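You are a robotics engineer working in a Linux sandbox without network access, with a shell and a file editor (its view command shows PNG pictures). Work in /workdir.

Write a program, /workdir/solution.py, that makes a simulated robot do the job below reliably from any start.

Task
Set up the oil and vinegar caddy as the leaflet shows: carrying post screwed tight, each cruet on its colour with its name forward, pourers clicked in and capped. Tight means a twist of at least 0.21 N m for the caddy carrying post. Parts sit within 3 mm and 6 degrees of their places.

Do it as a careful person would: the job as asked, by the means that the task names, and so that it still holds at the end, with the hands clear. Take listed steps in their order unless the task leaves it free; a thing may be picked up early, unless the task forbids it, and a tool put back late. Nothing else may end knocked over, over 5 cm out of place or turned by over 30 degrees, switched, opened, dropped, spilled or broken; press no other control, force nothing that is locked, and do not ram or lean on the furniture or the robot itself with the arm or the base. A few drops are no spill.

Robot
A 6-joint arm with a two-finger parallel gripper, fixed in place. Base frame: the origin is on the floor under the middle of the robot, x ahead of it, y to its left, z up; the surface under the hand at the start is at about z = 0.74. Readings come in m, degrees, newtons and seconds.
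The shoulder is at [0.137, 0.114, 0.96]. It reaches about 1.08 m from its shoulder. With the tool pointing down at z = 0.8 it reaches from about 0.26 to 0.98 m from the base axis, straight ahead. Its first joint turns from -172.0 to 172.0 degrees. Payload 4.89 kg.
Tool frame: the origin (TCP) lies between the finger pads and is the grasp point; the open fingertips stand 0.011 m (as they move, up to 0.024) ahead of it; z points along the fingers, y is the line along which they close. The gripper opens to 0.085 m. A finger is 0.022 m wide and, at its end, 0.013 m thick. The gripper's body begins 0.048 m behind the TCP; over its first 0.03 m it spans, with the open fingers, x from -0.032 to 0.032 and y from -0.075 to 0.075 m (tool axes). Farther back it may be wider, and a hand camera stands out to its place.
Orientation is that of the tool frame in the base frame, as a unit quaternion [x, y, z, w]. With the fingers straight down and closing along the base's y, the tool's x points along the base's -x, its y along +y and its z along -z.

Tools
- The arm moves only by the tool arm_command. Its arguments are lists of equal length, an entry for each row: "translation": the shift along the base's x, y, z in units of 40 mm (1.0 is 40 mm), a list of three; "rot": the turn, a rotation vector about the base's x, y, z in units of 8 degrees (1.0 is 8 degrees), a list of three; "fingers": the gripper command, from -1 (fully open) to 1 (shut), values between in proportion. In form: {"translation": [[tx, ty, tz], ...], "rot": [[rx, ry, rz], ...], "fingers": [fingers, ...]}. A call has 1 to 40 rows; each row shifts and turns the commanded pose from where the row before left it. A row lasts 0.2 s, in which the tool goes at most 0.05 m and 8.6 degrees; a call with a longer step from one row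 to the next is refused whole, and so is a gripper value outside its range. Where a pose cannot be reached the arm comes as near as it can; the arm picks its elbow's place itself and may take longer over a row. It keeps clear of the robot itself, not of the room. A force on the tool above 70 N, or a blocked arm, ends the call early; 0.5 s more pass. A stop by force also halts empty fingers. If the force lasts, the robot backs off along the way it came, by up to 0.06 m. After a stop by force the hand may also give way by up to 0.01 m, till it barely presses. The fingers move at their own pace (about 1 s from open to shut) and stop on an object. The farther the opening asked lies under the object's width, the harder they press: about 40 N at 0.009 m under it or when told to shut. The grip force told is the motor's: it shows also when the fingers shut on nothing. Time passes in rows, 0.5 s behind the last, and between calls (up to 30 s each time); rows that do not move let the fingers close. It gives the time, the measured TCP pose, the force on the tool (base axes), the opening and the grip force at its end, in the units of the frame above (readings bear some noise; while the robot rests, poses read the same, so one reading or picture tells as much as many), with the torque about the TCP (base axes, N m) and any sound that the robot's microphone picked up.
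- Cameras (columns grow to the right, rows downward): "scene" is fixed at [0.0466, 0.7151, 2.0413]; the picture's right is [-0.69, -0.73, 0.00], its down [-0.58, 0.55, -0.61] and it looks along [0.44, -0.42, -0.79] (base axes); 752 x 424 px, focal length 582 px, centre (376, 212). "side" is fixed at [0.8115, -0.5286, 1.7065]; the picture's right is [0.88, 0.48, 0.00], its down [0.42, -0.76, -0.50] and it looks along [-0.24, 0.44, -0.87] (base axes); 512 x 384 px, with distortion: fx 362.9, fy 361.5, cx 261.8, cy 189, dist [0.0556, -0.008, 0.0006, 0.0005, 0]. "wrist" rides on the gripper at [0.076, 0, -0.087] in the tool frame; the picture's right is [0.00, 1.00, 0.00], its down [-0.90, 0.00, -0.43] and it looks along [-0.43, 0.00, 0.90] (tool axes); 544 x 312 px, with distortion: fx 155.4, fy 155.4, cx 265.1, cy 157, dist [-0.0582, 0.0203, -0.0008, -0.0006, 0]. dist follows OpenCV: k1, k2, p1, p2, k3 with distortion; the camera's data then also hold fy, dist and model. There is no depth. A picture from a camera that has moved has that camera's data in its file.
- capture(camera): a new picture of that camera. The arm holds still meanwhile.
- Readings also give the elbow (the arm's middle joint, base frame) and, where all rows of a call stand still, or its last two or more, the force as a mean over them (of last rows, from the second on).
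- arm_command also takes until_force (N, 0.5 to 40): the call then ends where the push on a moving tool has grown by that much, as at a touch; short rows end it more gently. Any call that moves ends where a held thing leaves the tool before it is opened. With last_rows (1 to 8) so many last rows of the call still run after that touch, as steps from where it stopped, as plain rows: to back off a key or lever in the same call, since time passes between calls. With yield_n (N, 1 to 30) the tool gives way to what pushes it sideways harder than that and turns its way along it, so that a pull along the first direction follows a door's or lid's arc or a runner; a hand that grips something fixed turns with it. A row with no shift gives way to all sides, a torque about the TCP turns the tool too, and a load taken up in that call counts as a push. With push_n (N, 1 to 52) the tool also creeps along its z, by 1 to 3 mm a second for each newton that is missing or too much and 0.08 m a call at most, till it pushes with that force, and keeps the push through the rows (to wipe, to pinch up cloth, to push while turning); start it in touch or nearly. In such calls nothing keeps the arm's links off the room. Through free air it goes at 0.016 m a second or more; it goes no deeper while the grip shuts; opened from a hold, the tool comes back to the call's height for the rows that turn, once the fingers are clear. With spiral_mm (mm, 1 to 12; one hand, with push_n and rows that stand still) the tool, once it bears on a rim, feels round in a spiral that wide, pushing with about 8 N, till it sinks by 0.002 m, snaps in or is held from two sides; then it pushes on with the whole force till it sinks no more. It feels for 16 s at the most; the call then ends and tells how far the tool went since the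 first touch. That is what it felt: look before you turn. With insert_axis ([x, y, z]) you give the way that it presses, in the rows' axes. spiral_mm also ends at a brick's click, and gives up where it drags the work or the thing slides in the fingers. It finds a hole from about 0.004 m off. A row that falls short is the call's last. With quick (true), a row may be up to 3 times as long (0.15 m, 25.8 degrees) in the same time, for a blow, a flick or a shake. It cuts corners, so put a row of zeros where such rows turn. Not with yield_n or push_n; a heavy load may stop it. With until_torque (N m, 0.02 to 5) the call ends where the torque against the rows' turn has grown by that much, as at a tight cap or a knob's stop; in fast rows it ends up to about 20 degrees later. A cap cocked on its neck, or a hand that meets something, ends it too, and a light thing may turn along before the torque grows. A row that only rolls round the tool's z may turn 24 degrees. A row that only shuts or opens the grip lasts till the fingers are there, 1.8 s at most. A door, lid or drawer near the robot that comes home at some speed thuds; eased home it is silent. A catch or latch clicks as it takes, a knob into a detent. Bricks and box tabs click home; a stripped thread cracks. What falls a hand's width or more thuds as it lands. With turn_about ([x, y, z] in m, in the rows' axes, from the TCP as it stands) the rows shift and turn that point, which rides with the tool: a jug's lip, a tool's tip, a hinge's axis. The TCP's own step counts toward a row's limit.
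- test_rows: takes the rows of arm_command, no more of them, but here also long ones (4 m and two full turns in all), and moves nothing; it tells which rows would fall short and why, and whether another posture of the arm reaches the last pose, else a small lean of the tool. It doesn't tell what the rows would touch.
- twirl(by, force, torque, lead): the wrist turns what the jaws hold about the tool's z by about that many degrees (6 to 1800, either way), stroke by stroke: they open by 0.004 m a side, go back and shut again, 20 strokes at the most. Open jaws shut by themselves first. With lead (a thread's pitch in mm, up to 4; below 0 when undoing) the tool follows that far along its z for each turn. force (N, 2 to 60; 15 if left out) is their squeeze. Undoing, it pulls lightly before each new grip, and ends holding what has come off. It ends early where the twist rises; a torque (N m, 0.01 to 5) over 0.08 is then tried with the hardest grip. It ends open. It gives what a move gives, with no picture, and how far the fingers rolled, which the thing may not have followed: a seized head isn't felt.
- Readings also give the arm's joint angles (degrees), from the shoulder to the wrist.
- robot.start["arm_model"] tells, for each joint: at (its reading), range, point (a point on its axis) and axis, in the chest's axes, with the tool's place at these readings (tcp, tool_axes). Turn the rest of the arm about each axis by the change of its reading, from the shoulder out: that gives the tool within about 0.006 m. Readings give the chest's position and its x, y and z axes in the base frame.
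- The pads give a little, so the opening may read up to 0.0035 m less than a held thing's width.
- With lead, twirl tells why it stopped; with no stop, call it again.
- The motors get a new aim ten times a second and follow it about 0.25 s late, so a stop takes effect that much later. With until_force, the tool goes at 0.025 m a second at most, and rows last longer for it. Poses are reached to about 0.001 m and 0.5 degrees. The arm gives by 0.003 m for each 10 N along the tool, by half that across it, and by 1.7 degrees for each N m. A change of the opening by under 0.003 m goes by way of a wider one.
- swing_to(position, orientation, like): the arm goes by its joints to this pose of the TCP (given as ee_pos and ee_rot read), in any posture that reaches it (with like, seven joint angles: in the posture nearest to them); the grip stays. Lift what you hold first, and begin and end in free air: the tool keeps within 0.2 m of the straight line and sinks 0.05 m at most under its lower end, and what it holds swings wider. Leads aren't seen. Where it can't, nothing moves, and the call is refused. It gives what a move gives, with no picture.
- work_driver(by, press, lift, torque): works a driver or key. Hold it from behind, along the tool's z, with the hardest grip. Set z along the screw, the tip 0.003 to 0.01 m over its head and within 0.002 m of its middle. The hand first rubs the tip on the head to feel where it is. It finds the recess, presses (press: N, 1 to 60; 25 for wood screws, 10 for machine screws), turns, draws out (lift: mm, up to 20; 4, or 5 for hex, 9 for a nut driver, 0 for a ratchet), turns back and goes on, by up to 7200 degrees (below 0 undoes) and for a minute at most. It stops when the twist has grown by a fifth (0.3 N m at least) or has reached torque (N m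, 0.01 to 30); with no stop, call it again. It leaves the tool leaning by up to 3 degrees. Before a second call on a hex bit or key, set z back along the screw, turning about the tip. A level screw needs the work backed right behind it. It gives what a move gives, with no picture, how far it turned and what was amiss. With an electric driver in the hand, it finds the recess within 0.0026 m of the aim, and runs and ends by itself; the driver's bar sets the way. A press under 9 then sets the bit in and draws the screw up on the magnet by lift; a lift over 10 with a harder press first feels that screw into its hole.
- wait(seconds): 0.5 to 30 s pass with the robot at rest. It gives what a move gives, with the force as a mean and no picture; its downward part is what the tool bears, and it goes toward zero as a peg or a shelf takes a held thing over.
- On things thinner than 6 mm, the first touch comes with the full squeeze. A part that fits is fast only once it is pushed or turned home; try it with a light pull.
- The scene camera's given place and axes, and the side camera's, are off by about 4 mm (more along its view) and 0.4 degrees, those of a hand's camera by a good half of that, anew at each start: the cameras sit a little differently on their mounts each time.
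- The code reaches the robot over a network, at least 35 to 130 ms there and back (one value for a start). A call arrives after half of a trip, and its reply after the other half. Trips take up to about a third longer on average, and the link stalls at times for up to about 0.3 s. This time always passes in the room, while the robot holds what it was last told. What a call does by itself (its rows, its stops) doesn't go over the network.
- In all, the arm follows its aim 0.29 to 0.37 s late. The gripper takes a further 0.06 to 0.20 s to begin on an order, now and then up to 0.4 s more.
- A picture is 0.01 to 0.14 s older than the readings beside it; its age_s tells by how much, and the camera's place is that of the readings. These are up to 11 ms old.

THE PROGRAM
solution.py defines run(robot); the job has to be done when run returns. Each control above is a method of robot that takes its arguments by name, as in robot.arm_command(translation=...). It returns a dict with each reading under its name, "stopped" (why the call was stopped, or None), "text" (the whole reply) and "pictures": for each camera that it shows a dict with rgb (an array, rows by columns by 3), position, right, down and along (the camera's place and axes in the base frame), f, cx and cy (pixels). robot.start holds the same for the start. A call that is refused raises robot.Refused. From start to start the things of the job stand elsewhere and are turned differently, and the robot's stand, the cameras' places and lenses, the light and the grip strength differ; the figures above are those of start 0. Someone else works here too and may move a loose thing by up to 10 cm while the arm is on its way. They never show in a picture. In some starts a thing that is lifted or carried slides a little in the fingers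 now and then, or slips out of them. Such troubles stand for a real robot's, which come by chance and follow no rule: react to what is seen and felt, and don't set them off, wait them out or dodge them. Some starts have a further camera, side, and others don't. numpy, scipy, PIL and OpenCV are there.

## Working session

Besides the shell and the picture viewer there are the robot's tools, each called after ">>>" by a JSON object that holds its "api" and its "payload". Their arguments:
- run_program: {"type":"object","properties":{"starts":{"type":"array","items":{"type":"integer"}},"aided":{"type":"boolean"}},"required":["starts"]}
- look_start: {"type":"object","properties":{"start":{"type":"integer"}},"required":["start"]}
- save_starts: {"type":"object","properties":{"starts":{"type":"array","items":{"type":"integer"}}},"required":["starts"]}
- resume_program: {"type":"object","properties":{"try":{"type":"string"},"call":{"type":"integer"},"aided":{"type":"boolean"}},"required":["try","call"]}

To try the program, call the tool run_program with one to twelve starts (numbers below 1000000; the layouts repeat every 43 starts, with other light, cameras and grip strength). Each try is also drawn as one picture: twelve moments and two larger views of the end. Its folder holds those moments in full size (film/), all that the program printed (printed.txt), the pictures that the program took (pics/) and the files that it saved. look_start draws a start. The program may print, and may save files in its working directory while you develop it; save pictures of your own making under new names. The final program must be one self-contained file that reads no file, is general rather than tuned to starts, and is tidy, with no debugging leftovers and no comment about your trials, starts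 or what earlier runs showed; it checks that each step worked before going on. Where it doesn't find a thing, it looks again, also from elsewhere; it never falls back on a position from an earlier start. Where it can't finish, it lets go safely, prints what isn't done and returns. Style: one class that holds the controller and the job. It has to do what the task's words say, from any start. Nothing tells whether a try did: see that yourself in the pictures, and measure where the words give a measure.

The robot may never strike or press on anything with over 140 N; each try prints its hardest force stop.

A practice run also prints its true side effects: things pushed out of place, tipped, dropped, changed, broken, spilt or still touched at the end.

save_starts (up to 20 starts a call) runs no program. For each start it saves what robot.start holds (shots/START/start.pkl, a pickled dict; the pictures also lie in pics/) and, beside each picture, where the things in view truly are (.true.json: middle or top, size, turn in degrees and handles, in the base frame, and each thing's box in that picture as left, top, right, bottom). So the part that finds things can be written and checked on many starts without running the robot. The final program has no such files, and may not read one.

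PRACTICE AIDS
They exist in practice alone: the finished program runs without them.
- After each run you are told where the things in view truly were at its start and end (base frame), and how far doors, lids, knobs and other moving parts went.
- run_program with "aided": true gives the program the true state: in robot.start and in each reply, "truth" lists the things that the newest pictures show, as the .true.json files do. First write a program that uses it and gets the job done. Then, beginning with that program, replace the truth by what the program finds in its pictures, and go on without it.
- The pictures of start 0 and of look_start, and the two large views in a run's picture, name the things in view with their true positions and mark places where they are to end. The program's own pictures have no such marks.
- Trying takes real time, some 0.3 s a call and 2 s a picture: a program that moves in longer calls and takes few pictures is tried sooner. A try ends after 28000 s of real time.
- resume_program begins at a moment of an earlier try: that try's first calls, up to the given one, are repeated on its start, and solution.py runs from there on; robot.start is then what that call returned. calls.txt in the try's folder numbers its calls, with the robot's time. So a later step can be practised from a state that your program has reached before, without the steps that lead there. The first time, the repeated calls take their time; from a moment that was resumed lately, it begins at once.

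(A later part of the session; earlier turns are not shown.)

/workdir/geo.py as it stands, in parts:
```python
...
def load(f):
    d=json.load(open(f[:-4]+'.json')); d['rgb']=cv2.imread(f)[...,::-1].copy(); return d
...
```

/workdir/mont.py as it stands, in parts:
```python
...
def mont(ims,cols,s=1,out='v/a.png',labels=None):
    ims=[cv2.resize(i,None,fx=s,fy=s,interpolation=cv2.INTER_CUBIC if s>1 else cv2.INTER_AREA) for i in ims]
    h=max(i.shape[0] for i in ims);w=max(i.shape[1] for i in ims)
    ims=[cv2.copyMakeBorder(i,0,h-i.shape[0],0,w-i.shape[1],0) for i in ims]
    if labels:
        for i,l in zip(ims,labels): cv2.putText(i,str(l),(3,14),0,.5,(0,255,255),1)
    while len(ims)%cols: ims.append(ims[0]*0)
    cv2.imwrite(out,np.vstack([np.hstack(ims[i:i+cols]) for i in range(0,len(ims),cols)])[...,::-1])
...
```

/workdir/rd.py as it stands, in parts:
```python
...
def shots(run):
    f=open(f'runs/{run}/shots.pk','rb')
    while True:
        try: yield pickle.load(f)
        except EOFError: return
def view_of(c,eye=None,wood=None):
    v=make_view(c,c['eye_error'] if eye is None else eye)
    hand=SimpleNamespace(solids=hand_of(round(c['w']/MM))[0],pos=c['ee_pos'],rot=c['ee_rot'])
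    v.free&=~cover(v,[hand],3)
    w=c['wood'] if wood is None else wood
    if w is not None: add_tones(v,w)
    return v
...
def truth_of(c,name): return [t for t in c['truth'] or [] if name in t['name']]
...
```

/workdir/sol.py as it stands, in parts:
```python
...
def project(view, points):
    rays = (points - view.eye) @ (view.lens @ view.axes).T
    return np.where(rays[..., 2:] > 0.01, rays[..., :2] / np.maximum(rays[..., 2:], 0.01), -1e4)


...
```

```bash
cd /workdir && cat src/e_job.py
```

```text
    # ---- Picking and placing ----

    def inspect(self, part):
        """Looks at a loose part closely and notes its exact pose. Returns the pictures."""
        others = self.room(part)
        if part.kind == "rail":
            ends = world(part, np.outer([-0.17, 0, 0.17], [1, 0, 0]))
            ahead = self.table.rot[:, 1]
            views = [self.look(ends, part.pos + 0.23 * UP + offset, heading(ahead))
                     for offset in (0.07 * part.rot[:, 0], -0.07 * part.rot[:, 0] - 0.1 * ahead)]
            align([part], views, others, [0.005, 0.005, 0, 0, 0, 0.03], 8)
            if align([part], views, others, [0.002, 0.002, 0.0002, 0, 0, 0.01], 4)[0] < 0.4:
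                raise RuntimeError("the rail isn't where it was")
            return views
        views = self.look_round(part, 2 if is_standing(part) and part.kind != "pourer" else 3)
        screens = [item for item in others if item.kind not in ("base", "rail", "wall")]
        screens.append(thing("studs", self.base.pos, self.base.rot))
        small = part.kind in ("pillar", "pourer", "cap")
        masks = [self.ground_mask(view, screens) if small else
                 view.free & ~cover(view, [item for item in screens if item.kind != "holder"]) for view in views]
        seed = middle_of(part) if small or not is_standing(part) else part.pos + 0.02 * UP
        found = self.explain(views, masks, others, seed, ("cap", "pillar", "pourer") if small else [part.kind], part.colour)
        if not found:
            raise RuntimeError(f"the {part.kind} isn't where it was")
        vars(part).update(vars(found))
        return views

    def grasps(self, part, tilts, *left_out):
        """The grasps with these tilts that the arm reaches and that leave a gap round the hand, the best first."""
        heights, width, bite = GRIPS[part.kind]
        width, lying = width * MM, not is_standing(part)
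        if part.kind == "rail":
            yaws, centres = heading(part.rot[:, 0]) + np.array([0, 180]), [[x, 0, heights[0]] for x in (0, -25, 25)]
        else:
            yaws = heading(part.rot[:, 2]) + np.array([0, 180]) if lying else YAWS
            centres = [[0, 0, height] for height in heights[:2 if lying else 1]]
        scene, found = obstacles(self.room(part, *left_out)), []
        hand = hand_of(round(width / MM))[1]
        for (rank, centre), yaw, tilt in product(enumerate(centres), yaws, tilts):
            point, rot = world(part, np.array(centre) * MM), pointing(yaw, tilt)
            depth = 0.012 if lying else bite * MM + 0.006 * abs(np.sin(np.radians(tilt)))
            pos = point - rot @ pad_point(width, tilt, min(depth, point[2] - self.floor - 0.0025))
            if not (self.can_reach(pos, rot) and self.can_reach(pos + 0.03 * UP, rot)):
                continue
            if (hand[hand[:, 2] < -0.04] @ rot[2]).min() + pos[2] < self.floor + 0.006:
                continue
            for spare in (0.016, 0.009):
                gap = min(self.clearance(scene, pos, rot, opening, 0.012) for opening in (width + spare, width))
                found.append(SimpleNamespace(pos=pos, rot=rot, opening=width + spare, gap=gap, cost=(
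                    rank / 2 + abs(tilt) / 30 + (spare < 0.01) - gap / 0.003 + self.effort(pos, rot))))
                if gap > 0.006:
                    break
        return sorted((grasp for grasp in found if grasp.gap > 0.001), key=lambda grasp: grasp.cost)

    def effort(self, pos, rot):
        """A small cost for rolling the wrist far from where it is, or toward the end of its range."""
        roll, now = self.posture(pos, rot)[1], self.posture(self.pos, self.rot)[1]
        return abs(roll - now) / 400 + abs(roll) / 400

    @staticmethod
    def held_by(part, pos, rot):
        """The part's pose in the tool frame when the tool is at this pose."""
        return thing(part.kind, (part.pos - pos) @ rot, rot.T @ part.rot, part.colour)

    def placings(self, part, load, goal, turns, opening):
        """Tool poses that bring a part, held as load, to the goal, turned about the vertical by these angles."""
        scene, found = obstacles(self.room(part)), []
        for angle in turns:
            rot = turn(UP, angle) @ goal.rot @ load.rot.T
            pos = goal.pos - rot @ load.pos
            if self.can_reach(pos, rot) and self.can_reach(pos + 0.06 * UP, rot):
                gap = self.clearance(scene, pos, rot, opening, 0.012)
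                if gap > 0.002 and (hand_of(round(opening / MM))[1] @ rot[2]).min() + pos[2] > self.floor + 0.002:
                    found.append(SimpleNamespace(pos=pos, rot=rot, angle=angle, cost=self.effort(pos, rot) - gap / 0.004))
        return sorted(found, key=lambda placing: placing.cost)

    def pick(self, part, grasp, views):
        """Grips a part after a last look at it from close by, and lifts it a little."""
        self.opening = grasp.opening
        rise = world(part, skin_of(part.kind))[:, 2].max() + 0.045 - grasp.pos[2]
        self.travel(grasp.pos + max(rise, 0.04) * UP, grasp.rot)
        last, before = self.snap(), middle_of(part)
        others = self.room(part)
        if align([thing(part.kind, part.pos, part.rot)], [last], others, np.full(6, 1e-4), 3)[0] < 0.15:
            raise RuntimeError(f"the {part.kind} isn't where it was")
        if part.kind != "rail":
            self.refine(part, views + [last], others)
        pos = grasp.pos + middle_of(part) - before
        self.glide(pos + 0.04 * UP, grasp.rot, 0.012)
        self.glide(pos + 0.03 * UP, grasp.rot, 0.0025)
        if self.glide(pos, grasp.rot, 0.002, until_force=6) and self.seen_pos[2] > pos[2] + 0.002:
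            raise RuntimeError(f"the hand met something on its way to the {part.kind}")
        self.set_fingers(0.0)
        self.stay(2)
        width = self.reply["gripper_width"]
        if not -0.006 < width - GRIPS[part.kind][1] * MM < 0.003:
            raise RuntimeError(f"the fingers didn't get the {part.kind}")
        load = self.held_by(part, self.seen_pos, self.seen_rot)
        load.pos[1] = 0
        askew = load.rot[:, 0 if part.kind == "rail" else 2]
        straight = unit(askew * [1, 0, 1])
        load.rot = Rotation.from_rotvec(np.cross(askew, straight)).as_matrix() @ load.rot
        self.held, self.in_hand, self.held_width = part, load, width

    def lift(self, height):
        self.glide(self.pos + 0.012 * UP, step=0.003)
        self.glide(self.pos + (height - 0.012) * UP, step=0.01)

    def let_go(self):
        """Opens the fingers and draws the hand up and off. Returns the part, now where it was put."""
        part, put = self.held, self.carried()
        part.pos, part.rot = put.pos, put.rot
        self.held = self.in_hand = None
        self.set_fingers(self.held_width + 0.014)
        self.lift(0.045)
        self.opening = OPEN
        return part

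    def free_spots(self, part):
        """Places on the table with room round them, the best first."""
        grid = world(self.table, plan_grid(np.zeros(3), 0.56, 0.035).reshape(-1, 3))
        radius = np.linalg.norm(grid[:, :2], axis=1)
        grid = grid[self.on_table(grid, 0.07) & (radius > 0.45) & (radius < 0.88)]
        scene = obstacles(self.room(part))
        gaps = np.array([distance(scene, point + np.outer([0.005, 0.02], UP), 0.1) for point in grid])
        order = np.argsort(np.linalg.norm(grid - part.pos, axis=1) / 8 - gaps)
        return grid[order][gaps[order] > 0.035]

    def erecting_grasps(self, part, *left_out):
        """Grasps of a lying part that point toward its foot, so that the hand can stand it up."""
        return [grasp for grasp in self.grasps(part, (-52, -45, -38, 38, 45, 52), *left_out)
                if grasp.rot[:, 2] @ part.rot[:, 2] < -0.3]

    def moves_aside(self, part):
        """Grasps and goals that stand a part on a free spot, or else lay it there so that it can be stood up."""
        spots, slants = self.free_spots(part)[:12], (0, -12, 12, -22, 22, -32, 32, -42, 42)
        grasps = self.grasps(part, slants) if is_standing(part) else self.erecting_grasps(part)
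        for spot, grasp in product(spots, grasps[:6]):
            yield grasp, thing(part.kind, spot, np.eye(3)), YAWS
        grasps = [] if is_standing(part) else self.grasps(part, slants)[:8]
        for spot, angle in product(spots if grasps else [], (180, 135, 225, 90, 270)):
            feet, rots = resting_poses(part.kind, np.array([[*spot[:2], 0, heading(spot) + angle, 88]]), self.floor)
            goal = thing(part.kind, feet[0], rots[0])
            gap = distance(obstacles(self.room(part)), world(goal, skin_of(part.kind)), 0.02)
            if gap > 0.015 and self.erecting_grasps(goal, part):
                goal.rot = goal.rot @ turn(UP, heading(goal.rot[2]) - heading(part.rot[2]))
                yield from ((grasp, goal, [0]) for grasp in grasps)

    def stand_aside(self, part, views):
        """Moves a part to a free spot. Returns whether there was a way."""
        for grasp, goal, turns in self.moves_aside(part):
            if self.placings(part, self.held_by(part, grasp.pos, grasp.rot), goal, turns[::2], grasp.opening):
                self.pick(part, grasp, views)
                self.lift(0.04)
                self.put_down(goal, turns)
                return True
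        return False

    def put_down(self, goal, turns):
        """Sets the held part down at a goal, turned by one of these angles."""
        placings = self.placings(self.held, self.in_hand, goal, turns, self.held_width + 0.014)
        if not placings:
            raise RuntimeError(f"there is no room to put the {goal.kind} down")
        pos, rot = placings[0].pos, placings[0].rot
        self.travel(pos + 0.03 * UP, rot)
        self.glide(pos + 0.018 * UP, rot, 0.002)
        if not self.glide(pos - 0.012 * UP, rot, 0.001, until_force=2):
            raise RuntimeError(f"the {goal.kind} didn't reach the table")
        part = self.let_go()
        part.pos[2] = goal.pos[2]
        if is_standing(goal):
            part.rot = turn(UP, heading(part.rot[:, 0]))

    def make_room(self, point, spared):
        """Moves away the loose part that is most in the hand's way at a point."""
        near = [item for item in self.loose if item.kind in ROUND and item is not spared]
        near.sort(key=lambda item: np.linalg.norm(flat(middle_of(item) - point)) - length_of(item.kind) / 2)
        if not any(self.stand_aside(item, self.inspect(item)) for item in near[:2]):
            raise RuntimeError("there is no room for the hand")

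    def clear_caddy(self):
        """Takes off whatever has come to lie on the base or the rail."""
        for part in [item for item in self.loose if item.kind in ROUND]:
            points = world(part, skin_of(part.kind))
            covered = [item for item in self.room() if item.kind in ("base", "rail") and
                       (abs(local(item, points)[:, :2]) < np.array(FLAT[item.kind][:2]) * MM / 2 - MM).all(1).any()]
            if covered and not self.stand_aside(part, self.inspect(part)):
                self.make_room(middle_of(part), part)
                raise RuntimeError(f"the {part.kind} lies on the {covered[0].kind}")

    # ---- The job ----

    def seat_of(self, kind, colour, at):
        """Where a part belongs; pourers and caps go by where their cruet stands."""
        pos = world(self.base, np.array([at, 0, SEATS[kind]]) * MM)
        if kind in ("pourer", "cap"):
            pos[:2] = self.fitted("cruet", at).pos[:2]
        return thing(kind, pos + (kind == "post") * THREAD_DEPTH * UP, self.base.rot, colour)

    def fitted(self, kind, at):
        return next((item for item in self.mounted if item.kind == kind and item.at == at), None)

    def turns_for(self, kind):
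        return {"cruet": [0], "rail": [0, 180]}.get(kind, YAWS)

    def fetch(self, kind, colour, at):
        """Picks up a part of this kind so that it can be set in from above."""
        for _ in range(8):
            parts = [item for item in self.loose if item.kind == kind and (kind != "cruet" or item.colour == colour)]
            if not parts:
                raise RuntimeError(f"no {kind} is to be seen")
            choices = [(self.grasps(item, [0]) if is_standing(item) else [], item) for item in parts]
            part = min(choices, key=lambda choice: choice[0][0].cost if choice[0] else 99)[1]
            views = self.inspect(part)
            if part.kind != kind:
                continue
            grasps = self.grasps(part, [0]) if is_standing(part) else []
            if not grasps:
                if kind == "rail" or not self.stand_aside(part, views):
                    self.make_room(middle_of(part), part)
                continue
            if kind == "cruet":
                self.find_name(part, views)
            goal = self.seat_of(kind, colour, at)
            for turns in (self.turns_for(kind), YAWS) if kind == "cruet" else [self.turns_for(kind)]:
                for grasp in grasps if len(turns) < 3 else grasps[:1]:
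                    if self.placings(part, self.held_by(part, grasp.pos, grasp.rot), goal, turns, grasp.opening):
                        self.pick(part, grasp, views)
                        return self.lift(0.035)
            self.make_room(goal.pos, part)
        raise RuntimeError(f"the {kind} can't be gripped from above")

    def find_name(self, cruet, views):
        """Looks at a loose cruet from the sides till it has seen which way the name faces."""
        views = list(views)
        earlier = [view for view in self.survey_views if np.linalg.norm(view.eye - cruet.pos) < 0.4]
        for angles in ((-25, 0, 25), (35, 60), (-35, -60)):
            if read_name(cruet, views + earlier, self.room(cruet)) > 0.3:
                return
            views.append(self.look_at_name(cruet, angles))
        read_name(cruet, views + earlier, self.room(cruet))

    def look_at_name(self, cruet, angles):
        front = world(cruet, np.array([[0, -24, 40], [0, -24, 80]]) * MM)
        return self.look(front, [world(cruet, turn(UP, angle) @ [0, -0.16, 0.19]) for angle in angles])

    def set_in(self, kind, colour, at):
        """Brings the held part to its seat, after a look at the caddy, and presses it home."""
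        goal = self.seat_of(kind, colour, at)
        ahead = self.table.rot[:, 1]
        middle = world(self.base, np.array([[0.6 * at - 70, 0, 22], [0.6 * at + 70, 0, 22]]) * MM)
        eye = middle.mean(0) + (0.25 + max(goal.pos[2] - self.floor - 0.08, 0)) * UP
        view = self.look(middle, eye - (0.11 if kind == "rail" else 0.02) * ahead, heading(ahead) + 90 * (kind == "rail"))
        if not self.fit_caddy([view], True):
            raise RuntimeError("the caddy isn't where it was")
        goal = self.seat_of(kind, colour, at)
        opening = self.held_width + 0.014
        placings = self.placings(self.held, self.in_hand, goal, self.turns_for(kind), opening)
        if kind == "cruet" and not placings:
            placings = sorted(self.placings(self.held, self.in_hand, goal, YAWS, opening), key=lambda p: abs(wrap(p.angle)))
        if kind == "rail":
            placings.sort(key=lambda placing: placing.angle)
        if not placings:
            raise RuntimeError(f"there is no room to set the {kind} in")
        pos, rot = placings[0].pos, placings[0].rot
        depth, push = FITS[kind]
        self.travel(pos + (depth * MM + 0.025) * UP, rot)
        self.glide(pos + (depth * MM + 0.011) * UP, rot, 0.002)
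        self.glide(pos + (depth * MM + 0.007) * UP, rot, 0.001)
        if not self.glide(pos - 0.006 * UP, rot, 0.001, until_force=4):
            raise RuntimeError(f"the {kind} met nothing at its seat")
        clicked = "snap" in self.reply["text"]
        for _ in range(2):
            if self.seen_pos[2] > pos[2] + 0.0035:
                self.stay(3, push_n=push, spiral_mm=4)
                clicked |= "snap" in self.reply["text"]
        if kind in ("pillar", "rail", "pourer"):
            self.stay(4, push_n=push)
            clicked |= "snap" in self.reply["text"]
        self.miss = self.seen_pos[2] - pos[2]
        if self.miss > 0.004 and not clicked:
            raise RuntimeError(f"the {kind} doesn't go in")
        part = self.held
        part.at, part.fast = at, clicked or kind not in ("post", "pourer")
        self.loose, self.mounted = without(self.loose, part), self.mounted + [part]
        if kind == "post":
            self.screw_tight(part)
        else:
            self.let_go()
        part.pos, part.rot = goal.pos - (kind == "post") * THREAD_DEPTH * UP, turn(UP, heading(part.rot[:, 0]))

    def check_seat(self, part):
        """Looks whether a part of the caddy sits at its seat; if not, it no longer counts to the caddy."""
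        seat, others = part.pos.copy(), self.room(part)
        if part.kind == "rail":
            ends = world(part, np.outer([-0.17, 0, 0.17], [1, 0, 0]))
            ahead = self.table.rot[:, 1]
            views = [self.look(ends, part.pos + 0.2 * UP - back * ahead, heading(ahead)) for back in (0.0, 0.15)]
            part.support, _ = align([part], views, others, [0.002, 0.002, 0.002, 0, 0.01, 0.01])
            sits = part.support > 0.4
        else:
            views = self.look_round(part, 2)
            part.support, _ = align([part], views, others, [0.002, 0.002, 0.002, 0, 0, 0])
            part.likeness = likeness(views, [view.free for view in views], part.kind, part.colour, part.pos[None],
                                     part.rot[None])[0]
            sits = part.support > 0.25
        self.offset = part.pos - seat
        if not sits or np.linalg.norm(self.offset) > 0.0055:
            self.mounted = without(self.mounted, part)
            raise RuntimeError(f"the {part.kind} doesn't sit in its place")
        part.pos[2] = seat[2]
        return views

    def screw_tight(self, post):
        """Runs the post in the fingers down its thread, then feels that it takes the twist asked for."""
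        self.held = self.in_hand = None
        post.rot = np.eye(3)
        for _ in range(4):
            self.note(self.robot.twirl(by=1800, force=15, torque=TWIST, lead=1.0))
            self.pos, self.rot, self.opening = self.seen_pos, self.seen_rot, self.reply["gripper_width"]
            post.fast = "twist" in (self.reply["stopped"] or "") and self.twist_taken() > TIGHT + 0.03
            if post.fast:
                break
        self.lift(0.045)
        self.opening = OPEN

    def twist_taken(self):
        """Grips the post and turns on in small steps. Returns the twist that it bears at rest, in N m."""
        opening, twist = self.opening, 0.0
        self.set_fingers(0.0)
        self.stay(2)
        for _ in range(16):
            self.send([self.pos] * 2, [turn(UP, -0.4) @ self.rot] * 2)
            twists = [self.reply["wrist_torque"][2]]
            while len(twists) < 4 and np.mean(twists) > TIGHT:
                twists.append(self.robot.wait(seconds=0.5)["wrist_torque"][2])
            twist = np.mean(twists)
            if twist > TIGHT + 0.06:
                break
        self.set_fingers(opening)
        self.twist = twist
        return twist

    def make_fast(self, part, views):
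        """Grips a post or pourer that sits loose at its seat, and screws or presses it home."""
        grasps = self.grasps(part, [0])
        if not grasps:
            raise RuntimeError(f"there is no room to grip the {part.kind}")
        seat = part.pos.copy()
        self.pick(part, grasps[0], views)
        if part.kind == "post":
            self.screw_tight(part)
        else:
            self.stay(5, push_n=2 * FITS["pourer"][1])
            part.fast = "snap" in self.reply["text"] or self.holds_on()
            self.let_go()
        part.pos, part.rot = seat, np.eye(3)
        if not part.fast:
            raise RuntimeError(f"the {part.kind} doesn't get fast")

    def holds_on(self):
        """Whether a light pull at the held pourer takes up the weight of its cruet."""
        start, pulls = self.pos, []
        for height in (0.008, 0.03):
            self.glide(start + height * UP, step=0.001)
            self.note(self.robot.wait(seconds=2))
            pulls.append(self.reply["force"][2])
        self.glide(start - 0.004 * UP, step=0.001, until_force=6)
        return np.mean(pulls) < -0.8

    def face_forward(self, cruet):
        """Reads the name of a cruet in the caddy and turns it, in its hole, till the name faces the front."""
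        for _ in range(6):
            views = [self.look_at_name(cruet, [angle]) for angle in (-25, 25)]
            self.refine(cruet, views, self.room(cruet))
            sure = read_name(cruet, views, self.room(cruet)) > 0.15
            error = wrap(heading(self.base.rot[:, 0]) - heading(cruet.rot[:, 0]))
            self.name_error = error, sure
            if sure and abs(error) < 2.5:
                return
            if abs(error) < 2.5:
                continue
            for share in (1, 0.7, 0.45, 0.25):
                goal = thing("cruet", cruet.pos, turn(UP, share * error) @ cruet.rot)
                moves = [(grasp, placing) for grasp in self.grasps(cruet, [0])[:20] for placing in
                         self.placings(cruet, self.held_by(cruet, grasp.pos, grasp.rot), goal, [0], grasp.opening)
                         if abs(self.posture(placing.pos, placing.rot)[1] - self.posture(grasp.pos, grasp.rot)[1]) < 181]
                if moves:
                    break
            else:
                raise RuntimeError("there is no room to turn the cruet")
            grasp, placing = min(moves, key=lambda move: move[0].cost + move[1].cost)
            self.pick(cruet, grasp, views)
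            start = self.pos
            self.glide(start + 0.003 * UP, step=0.001)
            self.glide(self.pos, turn(UP, share * error) @ self.rot)
            self.glide(start - 0.004 * UP, step=0.001, until_force=3)
            self.let_go()
            cruet.pos[2], cruet.rot = goal.pos[2], turn(UP, heading(cruet.rot[:, 0]))
        raise RuntimeError("the cruet's name doesn't come to face the front")

    def mount(self, kind, colour, at):
        """Does one step of the leaflet, or what is left of it."""
        if not self.fitted(kind, at):
            self.clear_caddy()
            self.fetch(kind, colour, at)
            self.set_in(kind, colour, at)
        part = self.fitted(kind, at)
        views = self.check_seat(part)
        if not part.fast:
            self.make_fast(part, views)
            self.check_seat(part)
        if kind == "cruet":
            self.face_forward(part)

    def recover(self, attempt):
        """Gets the hand free and empty, and looks over the table again."""
        if self.held and self.reply["gripper_width"] > self.held_width - 0.005:
            self.lift(0.06)
            self.put_down(thing(self.held.kind, self.held.pos, self.held.rot), [0])
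        else:
            self.held = self.in_hand = None
            self.set_fingers(min(self.reply["gripper_width"] + 0.014, OPEN))
            self.lift(0.05)
        self.survey(0.05 * (attempt % 3 - 1))

    def work(self):
        self.get_bearings()
        self.survey()
        for kind, colour, at in STEPS:
            for attempt in range(3):
                try:
                    self.mount(kind, colour, at)
                    break
                except RuntimeError as trouble:
                    print(f"Trouble: {trouble}.")
                    self.recover(attempt)
            else:
                print("not done")
                return


def run(robot):
    Caddy(robot).work()
```

```bash
cd /workdir && cat dev.py ed.py rd.py mont.py lg.sh held.sh build.sh; ls runs | tail -20
```

```text
# ======== development hooks (not part of the final program) ========
import pickle as _pk, time as _tm, traceback as _tb
_log=open('log.txt','w'); _shots=open('shots.pk','wb'); _n=[0,0]; _truth={}
np.set_printoptions(precision=1,suppress=True,linewidth=250)
def _P(*a): print(f'[{_n[0]}|{_n[1]}]',*a,file=_log,flush=True)
class _Rb:
    def __init__(s,r): s.r=r; s.start=r.start; s.Refused=r.Refused
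    def __getattr__(s,k):
        def f(**kw):
            rep=getattr(s.r,k)(**kw); _n[0]+=1
            if k=='capture':
                c=dict(rep['pictures'][kw['camera']]); j=s.job
                c.update(truth=rep.get('truth'),ee_pos=j.seen_pos,ee_rot=j.seen_rot,w=j.reply['gripper_width'],eye_error=j.eye_error,wood=j.wood,floor=j.floor,call=_n[0],subject=_truth.get('subject'),
                         items=[(i.kind,i.colour,i.pos.copy(),i.rot.copy()) for i in j.room()],held=j.held and (j.held.kind,j.held.colour,j.in_hand.pos,j.in_hand.rot),who=[x.name for x in _tb.extract_stack() if x.name in vars(Caddy)])
                _pk.dump(c,_shots); _shots.flush(); _n[1]+=1
                if rep.get('truth') is not None:
                    _truth['now']=rep['truth']
                    if j.held: _P('   held',_err(j.carried()))
            else:
                ex=[l for l in rep['text'].split('\n') if l.split(':')[0] not in('time','ee_pos','ee_rot','force','wrist_torque','gripper_width','finger_force','joint angles','elbow','chest position','chest axes',"joints allow a turn about the tool's z of",'truth','mean force','stops so far')]
                opt={a:b for a,b in kw.items() if a not in('translation','rot','fingers')}
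                if ex or (opt and k!='wait' and opt!={'until_force':6}): _P('     .',k if k!='arm_command' else '',opt,np.array(rep['ee_pos'])*1e3,'F',rep['force'],'w',rep['gripper_width'],' | '.join(l.split('; the commanded')[0] for l in ex).replace('the force on the tool changed by as much as was asked','touch').replace('the tool went since the first touch','went').replace('stopped in row 3: it sank and bears again, or is held from two sides','sank')[:300])
            return rep
        return f
def _err(p):
    T=[t for t in _truth.get('now',[]) if t['name'].split()[-1]==p.kind and (p.kind!='cruet' or p.colour in t['name'])]
    m=middle_of(p)+(p.kind=='rail')*.0035*UP+(p.kind=='base')*.036*UP; s=f"{p.kind}{'-'+p.colour if p.colour else ''}@{m*1e3} t{np.degrees(np.arccos(min(p.rot[2,2],1))):.0f} L{getattr(p,'likeness',0):.2f} S{getattr(p,'support',0):.2f}"
    if T:
        t=min(T,key=lambda t:np.linalg.norm(t['centre']-m)); s+=f" err{(m-t['centre'])*1e3} t{t['tilt']}"
        if p.kind in('cruet','rail','base'): s+=f" dyaw {wrap(heading(p.rot[:,0])-t['yaw']):.1f}"
    return s
def _odd(p):
    T=[t for t in _truth.get('now',[]) if t['name'].split()[-1]==p.kind]
    m=middle_of(p)+(p.kind=='base')*.036*UP+(p.kind=='rail')*.0035*UP
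    return not T or not is_standing(p) or min(np.linalg.norm(t['centre']-m) for t in T)>.0025
def _wrap(name,after):
    f=getattr(Caddy,name)
    def g(s,*a,**k):
        if name in('inspect','check_seat','find_name','face_forward','pick'): _truth['subject']=(a[0].kind,a[0].colour,a[0].pos.copy(),a[0].rot.copy(),_n[1])
        try: r=f(s,*a,**k)
        except Exception as e:
            if not getattr(e,'_s',0): _P('!!',name,repr(e),'' if type(e) is RuntimeError else _tb.format_exc(),_tb.extract_tb(e.__traceback__)[-1].name); e._s=1
            raise
        m=after(s,a,r)
        if m is not None: _P(name,m)
        return r
    setattr(Caddy,name,g)
def _sv(s,a,r):
    _truth['now']=s.robot.r.capture(camera='scene').get('truth') or []; _n[0]+=1
    return f'{len(s.loose)} loose, fixtures {[i.kind for i in s.fixtures]} cpu {_tm.process_time():.0f}\n    '+'\n    '.join(e for p in [s.base]+s.loose for e in [_err(p)] if _odd(p))
_wrap('get_bearings',lambda s,a,r:f'eye {s.eye_error[:3]*1e3} {np.degrees(s.eye_error[3:])*10} floor {s.floor:.4f} wood {s.wood*100} {[i.kind for i in s.fixtures]}')
_wrap('survey',_sv)
_wrap('inspect',lambda s,a,r:_err(a[0]))
_wrap('pick',lambda s,a,r:f"{a[0].kind} gap {a[1].gap*1e3:.0f} tilt {np.degrees(np.arccos(-a[1].rot[2,2])):.0f} w {s.held_width*1e3:.1f} F {s.reply['finger_force']} inhand {s.in_hand.pos*1e3}")
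_wrap('put_down',lambda s,a,r:f'{a[0].kind} {a[0].pos*1e3}')
_wrap('find_name',lambda s,a,r:_err(a[0]))
_wrap('set_in',lambda s,a,r:f'{a} miss {s.miss*1e3:.1f} fast {s.mounted[-1].fast} '+_err(s.base))
_wrap('check_seat',lambda s,a,r:f'off {s.offset*1e3} '+_err(a[0]))
_wrap('twist_taken',lambda s,a,r:f'{s.twist:.3f}')
_wrap('face_forward',lambda s,a,r:f'{s.name_error} '+_err(a[0]))
_wrap('mount',lambda s,a,r:f"{a} t {s.reply['time']} cpu {_tm.process_time():.0f}")
_wrap('recover',lambda s,a,r:None)
_wrap('make_room',lambda s,a,r:'')
_wrap('stand_aside',lambda s,a,r:f'{a[0].kind} {r}')
def run(robot):
    rb=_Rb(robot); job=Caddy(rb); rb.job=job
    try: job.work()
    except Exception as e: _P('FATAL',_tb.format_exc()); print('FATAL',repr(e))
    _P('end cpu',_tm.process_time())
def sub(p,a,b,n=1):
    s=open(p).read(); assert s.count(a)>=1,(p,a); open(p,'w').write(s.replace(a,b) if n==0 else s.replace(a,b,n))
def cut(p,a,b,new):
    s=open(p).read(); i=s.index(a); j=s.index(b,i) if b else len(s); open(p,'w').write(s[:i]+new+s[j:])
A,B,C,D,E='src/a_shapes.py','src/b_vision.py','src/c_arm.py','src/d_see.py','src/e_job.py'
import pickle,numpy as np,sol
from sol import *
np.set_printoptions(precision=2,suppress=True,linewidth=220)
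def shots(run):
    f=open(f'runs/{run}/shots.pk','rb')
    while True:
        try: yield pickle.load(f)
        except EOFError: return
def view_of(c,eye=None,wood=None):
    v=make_view(c,c['eye_error'] if eye is None else eye)
    hand=SimpleNamespace(solids=hand_of(round(c['w']/MM))[0],pos=c['ee_pos'],rot=c['ee_rot'])
    v.free&=~cover(v,[hand],3)
    w=c['wood'] if wood is None else wood
    if w is not None: add_tones(v,w)
    return v
def items_of(c): return [thing(k,p,r,col) for k,col,p,r in c['items']]
def truth_of(c,name): return [t for t in c['truth'] or [] if name in t['name']]
def draw(v,items,scale=2):
    im=cv2.resize(v.rgb,None,fx=scale,fy=scale,interpolation=cv2.INTER_CUBIC)
    for it in items:
        if it.kind in('wall',): continue
        p,_=outline(v,it)
        if len(p):
            for u in project(v,p):
                if abs(u).max()<2000: cv2.circle(im,tuple(np.int32((u+.5)*scale-.5)),0,(0,255,0) if it.kind in ROUND else (255,0,255),-1)
    return im
def unwrap(v,cr):
    a=np.radians(np.arange(180,360,1)+.5); h=np.arange(90,30,-.5)
    P=np.dstack(np.broadcast_arrays(21.7*np.cos(a)[None],21.7*np.sin(a)[None],h[:,None]))*MM
    return np.uint8(sample(v.rgb,project(v,world(cr,P))))
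def job_of(c,start=0):
    st=pickle.load(open(f'shots/{start}/start.pkl','rb')); j=Caddy(SimpleNamespace(start=st))
    its=items_of(c); j.base=its[0]; j.floor=c['floor']; j.wood=c['wood']; j.eye_error=c['eye_error']
    j.fixtures=[i for i in its if i.kind in('wall','leaflet','holder')]
    j.loose=[i for i in its[1:] if i.kind not in('wall','leaflet','holder')]
    w=j.fixtures[0]; j.table=thing('table',world(w,[0,-TABLE[1]/2*MM,0]),w.rot)
    return j
import sys,cv2,numpy as np
def mont(ims,cols,s=1,out='v/a.png',labels=None):
    ims=[cv2.resize(i,None,fx=s,fy=s,interpolation=cv2.INTER_CUBIC if s>1 else cv2.INTER_AREA) for i in ims]
    h=max(i.shape[0] for i in ims);w=max(i.shape[1] for i in ims)
    ims=[cv2.copyMakeBorder(i,0,h-i.shape[0],0,w-i.shape[1],0) for i in ims]
    if labels:
        for i,l in zip(ims,labels): cv2.putText(i,str(l),(3,14),0,.5,(0,255,255),1)
    while len(ims)%cols: ims.append(ims[0]*0)
    cv2.imwrite(out,np.vstack([np.hstack(ims[i:i+cols]) for i in range(0,len(ims),cols)])[...,::-1])
if __name__=='__main__':
    cols=int(sys.argv[1]);s=float(sys.argv[2]);box=sys.argv[3]
    ims=[cv2.imread(f)[...,::-1].copy() for f in sys.argv[4:]]
    if box!='-':
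        x0,y0,x1,y1=map(int,box.split(','));ims=[i[y0:y1,x0:x1] for i in ims]
    mont(ims,cols,s,labels=[f.split('/')[-1][:-4] for f in sys.argv[4:]])
#!/bin/bash
# lg.sh run [regex] [max]
grep -E "${2:-!!|FATAL}" /workdir/runs/$1/log.txt | cut -c1-${W:-210} | head -${3:-60}
#!/bin/bash
grep -H "held " runs/$1*/log.txt | python3 -c "
import sys,re
n=0
for l in sys.stdin:
    m=re.search(r't(\d+) L.*err\[(.*)\] t(\d+)',l)
    if not m: continue
    e=[float(x) for x in m[2].split()]; n+=1
    if (max(map(abs,e))>1.8 or abs(int(m[1])-int(m[3]))>1) and max(map(abs,e))<40: print(l.strip().replace('runs/','').replace('/log.txt','').replace('L0.00 S0.00',''))
print(n)"
#!/bin/bash
cd /workdir; cat src/a_shapes.py src/b_vision.py src/c_arm.py src/d_see.py src/e_job.py > sol.py
if [ "$1" = final ]; then cp sol.py solution.py; else cat sol.py dev.py > solution.py; fi
python -c "import sol" && wc -l sol.py
007_start0
008_start0
009_start0
010_start0
011_start0
012_start0
013_start0
014_start0
015_start0
016_start0
017_start0
017_start1
017_start3
017_start4
018_start0
018_start1
018_start16
018_start2
018_start25
018_start4
```

View /workdir/start0/pics/000_side.png

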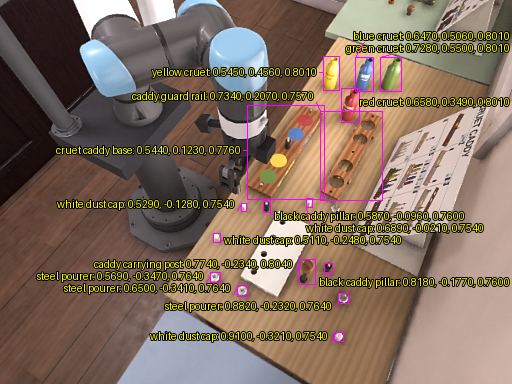

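```bash
cd /workdir && ls runs/018_start0 runs/018_start0/film; tail -60 runs/018_start0/log.txt | cut -c1-260; python - <<'E'
import json
d=json.load(open('shots/25/pics/000_scene.true.json')) if __import__('os').path.exists('shots/25/pics/000_scene.true.json') else None
print(__import__('os').listdir('shots/25'))
E
```

```text
runs/018_start0:
calls.txt
film
film.png
log.txt
pics
printed.txt
shots.pk
solution.py

runs/018_start0/film:
00_0s.png
01_45s.png
02_90s.png
03_140s.png
04_202s.png
05_311s.png
06_521s.png
07_796s.png
08_935s.png
09_1098s.png
10_1311s.png
11_1400s.png
[336|62]      .  {'until_force': 4} [538.6  -4.5 895.7] F [0.1, -0.7, -0.4] w 0.0239 
[337|62]      .  {'until_force': 4} [538.6  -4.1 888.4] F [0.6, -0.1, 0.9] w 0.0239 stopped in row 10: touch
[340|62] set_in ('cruet', 'green', -127) miss -0.6 fast True base@[543.5 123.3 775.9] t0 L0.00 S0.00 err[-0.5  0.3 -0.1] t0 dyaw -0.1
[344|64] check_seat off [-1.4 -0.   0.7] cruet-green@[539.7  -3.7 822.9] t0 L0.52 S0.93 err[-0.3  0.3 -0.1] t0 dyaw -1.1
[349|66] face_forward (np.float64(-0.7478330706109375), np.True_) cruet-green@[538.6  -3.7 822.9] t0 L0.52 S0.69 err[-1.4  0.3 -0.1] t0 dyaw -0.3
[349|66] mount ('cruet', 'green', -127) t 736.0 cpu 39
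[353|68] inspect cruet-yellow@[544.4 455.9 800.9] t0 L0.75 S0.97 err[-0.6 -0.1 -0.1] t0 dyaw -4.0
[359|71] find_name cruet-yellow@[544.4 455.9 800.9] t0 L0.75 S0.97 err[-0.6 -0.1 -0.1] t0 dyaw -3.6
[366|72] pick cruet gap 12 tilt 0 w 24.6 F 39.8 inhand [  0.5   0.  126.4]
[370|73]    held cruet-yellow@[627.1  85.5 969. ] t12 L0.00 S0.00 err[ 0.1 -0.5 -0. ] t12 dyaw -3.8
[374|73]      .  {'until_force': 4} [543.2  64.2 894.3] F [1.1, -0.2, -0.9] w 0.0246 
[375|73]      .  {'until_force': 4} [542.6  63.9 888.1] F [-1.0, 0.3, 1.1] w 0.0246 stopped in row 10: touch
[378|73] set_in ('cruet', 'yellow', -60) miss -0.2 fast True base@[543.8 123.6 775.9] t0 L0.00 S0.00 err[-0.2  0.6 -0.1] t0 dyaw 0.2
[382|75] check_seat off [-1.3  0.9 -2.1] cruet-yellow@[541.6  64.5 822.9] t0 L0.74 S0.72 err[-0.4  0.5 -0.1] t0 dyaw -2.8
[393|78] pick cruet gap 12 tilt 0 w 24.8 F 39.9 inhand [  1.7   0.  127.3]
[396|78]      .  {'until_force': 3} [541.   62.  889.1] F [0.4, 0.1, 0.4] w 0.0248 stopped in row 8: touch
[403|80] face_forward (np.float64(0.3561887235521226), np.True_) cruet-yellow@[541.5  63.9 822.9] t0 L0.74 S0.66 err[-1.5 -0.1 -0.1] t0 dyaw -0.2
[403|80] mount ('cruet', 'yellow', -60) t 868.9 cpu 46
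[407|82] inspect cruet-blue@[646.8 506.4 800.9] t0 L0.65 S0.99 err[-0.2  0.4 -0.1] t0 dyaw -22.0
[410|83] find_name cruet-blue@[646.8 506.4 800.9] t0 L0.65 S0.99 err[-0.2  0.4 -0.1] t0 dyaw -4.1
[417|84] pick cruet gap 12 tilt 0 w 24.7 F 39.5 inhand [ -0.4   0.  126.2]
[421|85]    held cruet-blue@[629.6 157.2 968.9] t12 L0.00 S0.00 err[-0.4  1.2 -0.1] t12 dyaw -4.3
[425|85]      .  {'until_force': 4} [545.5 182.8 894. ] F [-0.1, -0.3, -1.9] w 0.0247 
[426|85]      .  {'until_force': 4} [545.1 183.7 888.3] F [-0.1, 0.6, -0.1] w 0.0247 stopped in row 10: touch
[429|85] set_in ('cruet', 'blue', 60) miss 0.2 fast True base@[543.9 123.7 775.9] t0 L0.00 S0.00 err[-0.1  0.7 -0.1] t0 dyaw 0.3
[433|87] check_seat off [ 1.6  0.5 -1.3] cruet-blue@[546.2 184.1 822.9] t0 L0.61 S0.84 err[-0.8  0.1 -0.1] t0 dyaw -4.4
[444|90] pick cruet gap 12 tilt 0 w 25.0 F 40.1 inhand [ -0.4   0.  126.8]
[447|90]      .  {'until_force': 3} [547.4 184.  888.4] F [-0.8, 0.3, 0.4] w 0.025 stopped in row 6: touch
[454|92] face_forward (np.float64(-0.08920821799273426), np.True_) cruet-blue@[546.2 184.  822.9] t0 L0.61 S0.67 err[-0.8 -0.  -0.1] t0 dyaw 0.4
[454|92] mount ('cruet', 'blue', 60) t 997.1 cpu 51
[458|94] inspect cruet-red@[657.5 349.8 800.9] t0 L0.76 S0.88 err[-0.5  0.8 -0.1] t0 dyaw 5.0
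[460|95] find_name cruet-red@[657.5 349.8 800.9] t0 L0.76 S0.88 err[-0.5  0.8 -0.1] t0 dyaw -1.1
[467|96] pick cruet gap 12 tilt 0 w 24.8 F 39.8 inhand [ -0.9   0.  129. ]
[471|97]    held cruet-red@[631.7 200.5 966.6] t12 L0.00 S0.00 err[-0.3  0.5 -0.4] t12 dyaw -0.4
[475|97]      .  {'until_force': 4} [545.7 249.9 895.7] F [-0.5, 0.3, -2.4] w 0.0248 
[476|97]      .  {'until_force': 4} [546.6 250.6 891.2] F [-1.0, -0.7, 0.1] w 0.0248 stopped in row 9: touch
[479|97] set_in ('cruet', 'red', 127) miss 0.3 fast True base@[544.  123.7 775.9] t0 L0.00 S0.00 err[-0.   0.7 -0.1] t0 dyaw 0.4
[483|99] check_seat off [1.8 1.1 0.6] cruet-red@[547.1 251.8 822.9] t0 L0.64 S0.88 err[-0.9  0.8 -0.1] t0 dyaw -0.4
[487|101] face_forward (np.float64(0.1308395567563707), np.True_) cruet-red@[546.5 251.3 822.9] t0 L0.64 S0.83 err[-1.5  0.3 -0.1] t0 dyaw -0.8
[487|101] mount ('cruet', 'red', 127) t 1076.6 cpu 57
[493|104] inspect pourer@[ 650.  -341.4  763.9] t0 L0.85 S0.83 err[ 0.  -0.4 -0.1] t0
[500|105] pick pourer gap 12 tilt 0 w 23.9 F 39.4 inhand [-0.   0.  36.8]
[504|106]    held pourer@[618.4  48.1 981. ] t12 L0.00 S0.00 err[ 0.4  0.1 -0. ] t12
[508|106]      .  {'until_force': 4} [539.9  -2.4 908.1] F [-0.1, 0.0, 0.2] w 0.0239 stopped in row 24: touch
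[509|106]      .  {'push_n': 15} [540.7  -3.  907.1] F [-0.6, -1.0, 13.7] w 0.0239 
[512|106] set_in ('pourer', 'green', -127) miss 0.4 fast False base@[543.5 124.1 775.9] t0 L0.00 S0.00 err[-0.5  1.1 -0.1] t0 dyaw 0.1
[516|108] check_seat off [0.7 0.7 1.7] pourer@[539.8  -2.2 893.9] t0 L0.72 S0.73 err[-0.2  0.8 -1.1] t0
[516|108] !! mount RuntimeError('there is no room to grip the pourer')  make_fast
[562|129] survey 7 loose, fixtures ['wall', 'leaflet', 'holder'] cpu 79
    pourer@[766.   -6.7 763.9] t0 L0.69 S0.76 err[-116.   225.3   -0.1] t0
    pourer@[ 568.3 -351.3  756.1] t129 L0.80 S0.60 err[-0.7 -4.3 -7.9] t0
[566|131] check_seat off [-0.3  0.1  1.8] pourer@[539.8  -2.2 893.9] t0 L0.68 S0.71 err[-0.2  0.8 -1.1] t0
[566|131] !! mount RuntimeError('there is no room to grip the pourer')  make_fast
[612|152] survey 7 loose, fixtures ['wall', 'leaflet', 'holder'] cpu 93
    pourer@[765.8  -6.3 763.9] t0 L0.66 S0.73 err[-116.2  225.7   -0.1] t0
[616|154] check_seat off [-0.   0.1  1.7] pourer@[539.8  -2.2 893.9] t0 L0.69 S0.73 err[-0.2  0.8 -1.1] t0
[616|154] !! mount RuntimeError('there is no room to grip the pourer')  make_fast
[662|175] survey 7 loose, fixtures ['wall', 'leaflet', 'holder'] cpu 107
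    pourer@[765.8  -6.8 763.9] t0 L0.61 S0.78 err[-116.2  225.2   -0.1] t0
[662|175] end cpu 107.26008353
['start.pkl', 'pics']
```

```bash
cd /workdir && grep -H -i "snap\|sound\|click" runs/*/log.txt | cut -c1-330 | head -20; grep -H "pourer" runs/018_start1/log.txt | cut -c1-220 | head -40; ls shots/25/pics; cat runs/018_start1/printed.txt | head
```

```text
runs/013_start0/log.txt:step t 33.9 [0.5444, 0.4566, 0.8858] e [0.9 0.4 0.6] [0.11 0.11 0.  ] F [-1.4, -0.2, 2.8] T [0.02, 0.05, 0.0] w 0.0236 40.4 mean force: [-0.77, 0.16, 2.75] | heard: snap
runs/013_start0/log.txt:insert t 124.3 [0.6572, 0.3492, 0.8861] e [-1.7  0.   3. ] [ 0.11 -0.11  0.  ] F [0.8, 0.2, -1.1] T [0.05, -0.04, 0.0] w 0.0237 39.8 heard: snap | stopped in row 21: the force on the tool changed by as much as was asked
runs/015_start0/log.txt:[81|34] set_in ('pillar', None, -168) miss -0.2 click False base@[543.2 123.5 775.5] t0 L0.00 S0.00 err[-0.8  0.5 -0.5] t0 dyaw 0.4
runs/015_start0/log.txt:[106|40] set_in ('pillar', None, 168) miss -0.0 click False base@[543.4 123.4 775.5] t0 L0.00 S0.00 err[-0.6  0.4 -0.5] t0 dyaw 0.4
runs/015_start0/log.txt:[189|70] set_in ('rail', None, 0) miss 2.6 click False base@[543.1 123.2 775.5] t0 L0.00 S0.00 err[-0.9  0.2 -0.5] t0 dyaw 0.3
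runs/015_start0/log.txt:[214|76] set_in ('post', None, 0) miss -0.7 click False base@[542.4 123.  775.5] t0 L0.00 S0.00 err[ 0.4 -1.  -0.5] t0 dyaw 0.4
runs/018_start2/log.txt:[426|108]      .  {'until_force': 4} [ 344.9 -427.9  909. ] F [0.0, -0.8, 0.6] w 0.0237 heard: snap | stopped in row 22: touch
runs/018_start2/log.txt:[455|115]      .  {'until_force': 4} [ 392.3 -379.2  908.1] F [0.3, -0.1, 0.4] w 0.0237 heard: snap | stopped in row 24: touch
runs/018_start2/log.txt:[578|154]      .  {'until_force': 4} [ 479.2 -291.8  908.4] F [-0.8, 0.0, -0.5] w 0.0239 heard: snap | stopped in row 24: touch
runs/018_start1/log.txt:    pourer@[ 907.1 -293.6  763.8] t0 L0.77 S0.75 err[-62.9 -99.6  -0.2] t0
runs/018_start1/log.txt:[370|98] inspect pourer@[ 907.1 -294.2  763.8] t0 L0.74 S0.86 err[ -62.9 -100.2   -0.2] t0
runs/018_start1/log.txt:[377|99] pick pourer gap 12 tilt 0 w 24.0 F 41.6 inhand [ 0.8  0.  37.2]
runs/018_start1/log.txt:[381|100]    held pourer@[765.1 183.4 979.1] t12 L0.00 S0.00 err[-204.9  377.4  215.1] t0
runs/018_start1/log.txt:[389|100] set_in ('pourer', 'green', -127) miss 0.6 fast False base@[688.1 105.5 775.8] t0 L0.00 S0.00 err[ 1.1  1.5 -0.2] t0 dyaw -0.2
runs/018_start1/log.txt:[393|102] check_seat off [-0.2  0.2  2. ] pourer@[688.7 232.5 893.8] t0 L0.56 S0.64 err[-281.3  426.5  129.8] t0
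runs/018_start1/log.txt:[393|102] !! mount RuntimeError('there is no room to grip the pourer')  make_fast
runs/018_start1/log.txt:[443|125] check_seat off [-0.1 -0.2  1.9] pourer@[688.3 232.7 893.8] t0 L0.56 S0.64 err[-281.7  426.7  129.8] t0
runs/018_start1/log.txt:[443|125] !! mount RuntimeError('there is no room to grip the pourer')  make_fast
runs/018_start1/log.txt:[493|148] check_seat off [0.3 0.1 1.8] pourer@[688.6 232.6 893.8] t0 L0.55 S0.73 err[-281.4  426.6  129.8] t0
runs/018_start1/log.txt:[493|148] !! mount RuntimeError('there is no room to grip the pourer')  make_fast
000_scene.json
000_scene.png
000_scene.true.json
000_side.json
000_side.png
000_side.true.json
000_wrist.json
000_wrist.png
000_wrist.true.json
Trouble: there is no room to grip the pourer.
Trouble: there is no room to grip the pourer.
Trouble: there is no room to grip the pourer.
not done
```

```bash
cd /workdir && python - <<'E'
import json,glob
import numpy as np
nom={'pillar':.760,'post':.8045,'pourer':.764,'cap':.7545,'cruet':.801,'rail':.7575,'base':.776}
for s in range(32):
    T={}
    for f in glob.glob(f'shots/{s}/pics/*.true.json'):
        d=json.load(open(f))
        for t in (d if isinstance(d,list) else d.get('things',d)):
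            c=t.get('centre') or t.get('middle') or t.get('top')
            T[(t['name'],tuple(c))]=t
    out=[]
    from collections import Counter
    cnt=Counter(k[0].split()[-1] for k in T)
    for (n,c),t in T.items():
        k=n.split()[-1]
        if k not in nom: out.append(f'?{n}'); continue
        if abs(c[2]-nom[k])>.002 or t.get('tilt',0)>2: out.append(f"{k} z{c[2]:.3f} t{t.get('tilt')} r{np.hypot(*c[:2]):.2f}")
    print(s,len(T),dict(cnt) if len(T)<16 else '',out, 'maxr %.2f minr %.2f'%(max(np.hypot(*c[:2]) for _,c in T),min(np.hypot(*c[:2]) for _,c in T)))
E
```

```text
0 16  [] maxr 0.96 minr 0.54
1 16  [] maxr 0.99 minr 0.60
2 16  ['post z0.767 t90 r0.70'] maxr 0.93 minr 0.47
3 16  [] maxr 0.99 minr 0.57
4 16  ['post z0.753 t87 r0.87'] maxr 0.89 minr 0.51
5 16  ['post z0.763 t98 r0.76'] maxr 1.05 minr 0.56
6 16  [] maxr 1.00 minr 0.56
7 16  ['post z0.768 t95 r0.66'] maxr 0.90 minr 0.46
8 16  [] maxr 1.01 minr 0.64
9 16  ['post z0.772 t83 r0.83'] maxr 1.05 minr 0.66
10 16  [] maxr 0.94 minr 0.50
11 16  [] maxr 0.84 minr 0.48
12 16  [] maxr 1.00 minr 0.52
13 16  [] maxr 0.91 minr 0.50
14 16  [] maxr 0.92 minr 0.55
15 16  [] maxr 0.96 minr 0.54
16 16  ['pourer z0.752 t90 r0.74'] maxr 0.98 minr 0.68
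17 16  [] maxr 0.92 minr 0.49
18 16  ['post z0.753 t87 r0.63'] maxr 0.97 minr 0.53
19 16  ['post z0.765 t102 r0.75'] maxr 0.96 minr 0.52
20 16  [] maxr 0.95 minr 0.54
21 16  [] maxr 0.88 minr 0.51
22 16  [] maxr 1.05 minr 0.60
23 16  ['post z0.767 t90 r0.73', 'pourer z0.755 t69 r0.67'] maxr 0.96 minr 0.53
24 16  [] maxr 0.89 minr 0.46
25 16  ['pourer z0.768 t0 r0.66'] maxr 1.03 minr 0.54
26 16  ['post z0.772 t83 r0.63'] maxr 0.92 minr 0.46
27 16  [] maxr 0.91 minr 0.53
28 16  [] maxr 0.89 minr 0.50
29 16  ['post z0.753 t87 r0.66', 'pourer z0.752 t90 r0.67'] maxr 0.94 minr 0.50
30 16  ['pourer z0.752 t90 r0.92'] maxr 0.96 minr 0.62
31 16  [] maxr 1.07 minr 0.66
```

```bash
cd /workdir && cat > t20.py <<'E'
from rd import *
from mont import mont
S=list(shots('018_start25'))
print(len(S)); 
c=S[-1]; print([(k,np.round(p,3)) for k,_,p,_ in c['items']])
P=[t for t in truth_of(S[20],'pourer')]
print([(t['centre']) for t in P])
tgt=np.array([t['centre'] for t in P if t['centre'][2]>.766][0])
ims=[]
for i,c in enumerate(S[:31]):
    v=view_of(c); u=project(v,tgt[None])[0]; d=np.linalg.norm(v.eye-tgt)
    if 60<u[0]<480 and 20<u[1]<230 and d<.4:
        x,y=map(int,u); im=cv2.copyMakeBorder(v.rgb,80,80,100,100,0)[y+20:y+140,x+10:x+190]; ims.append(im)
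mont(ims[:6],3,2.6)
E
python t20.py
```

```text
105
[('base', array([0.63, 0.14, 0.74])), ('pillar', array([ 0.61, -0.03,  0.76])), ('pillar', array([0.65, 0.3 , 0.76])), ('cruet', array([0.86, 0.57, 0.74])), ('cruet', array([0.58, 0.43, 0.74])), ('cruet', array([0.72, 0.6 , 0.74])), ('cruet', array([0.51, 0.35, 0.74])), ('post', array([ 0.8 , -0.35,  0.74])), ('cap', array([ 0.83, -0.09,  0.74])), ('cap', array([ 0.9 , -0.12,  0.74])), ('cap', array([ 0.66, -0.09,  0.74])), ('cap', array([ 0.8 , -0.16,  0.74])), ('pourer', array([ 0.79, -0.23,  0.74])), ('pourer', array([0.87, 0.39, 0.74])), ('pourer', array([0.52, 0.13, 0.74])), ('pourer', array([ 0.98, -0.04,  0.76])), ('wall', array([1.04, 0.14, 0.74])), ('leaflet', array([0.73, 0.15, 0.74])), ('holder', array([ 0.66, -0.23,  0.74]))]
[[0.522, 0.125, 0.764], [0.786, -0.226, 0.764], [0.64, -0.142, 0.768]]
```

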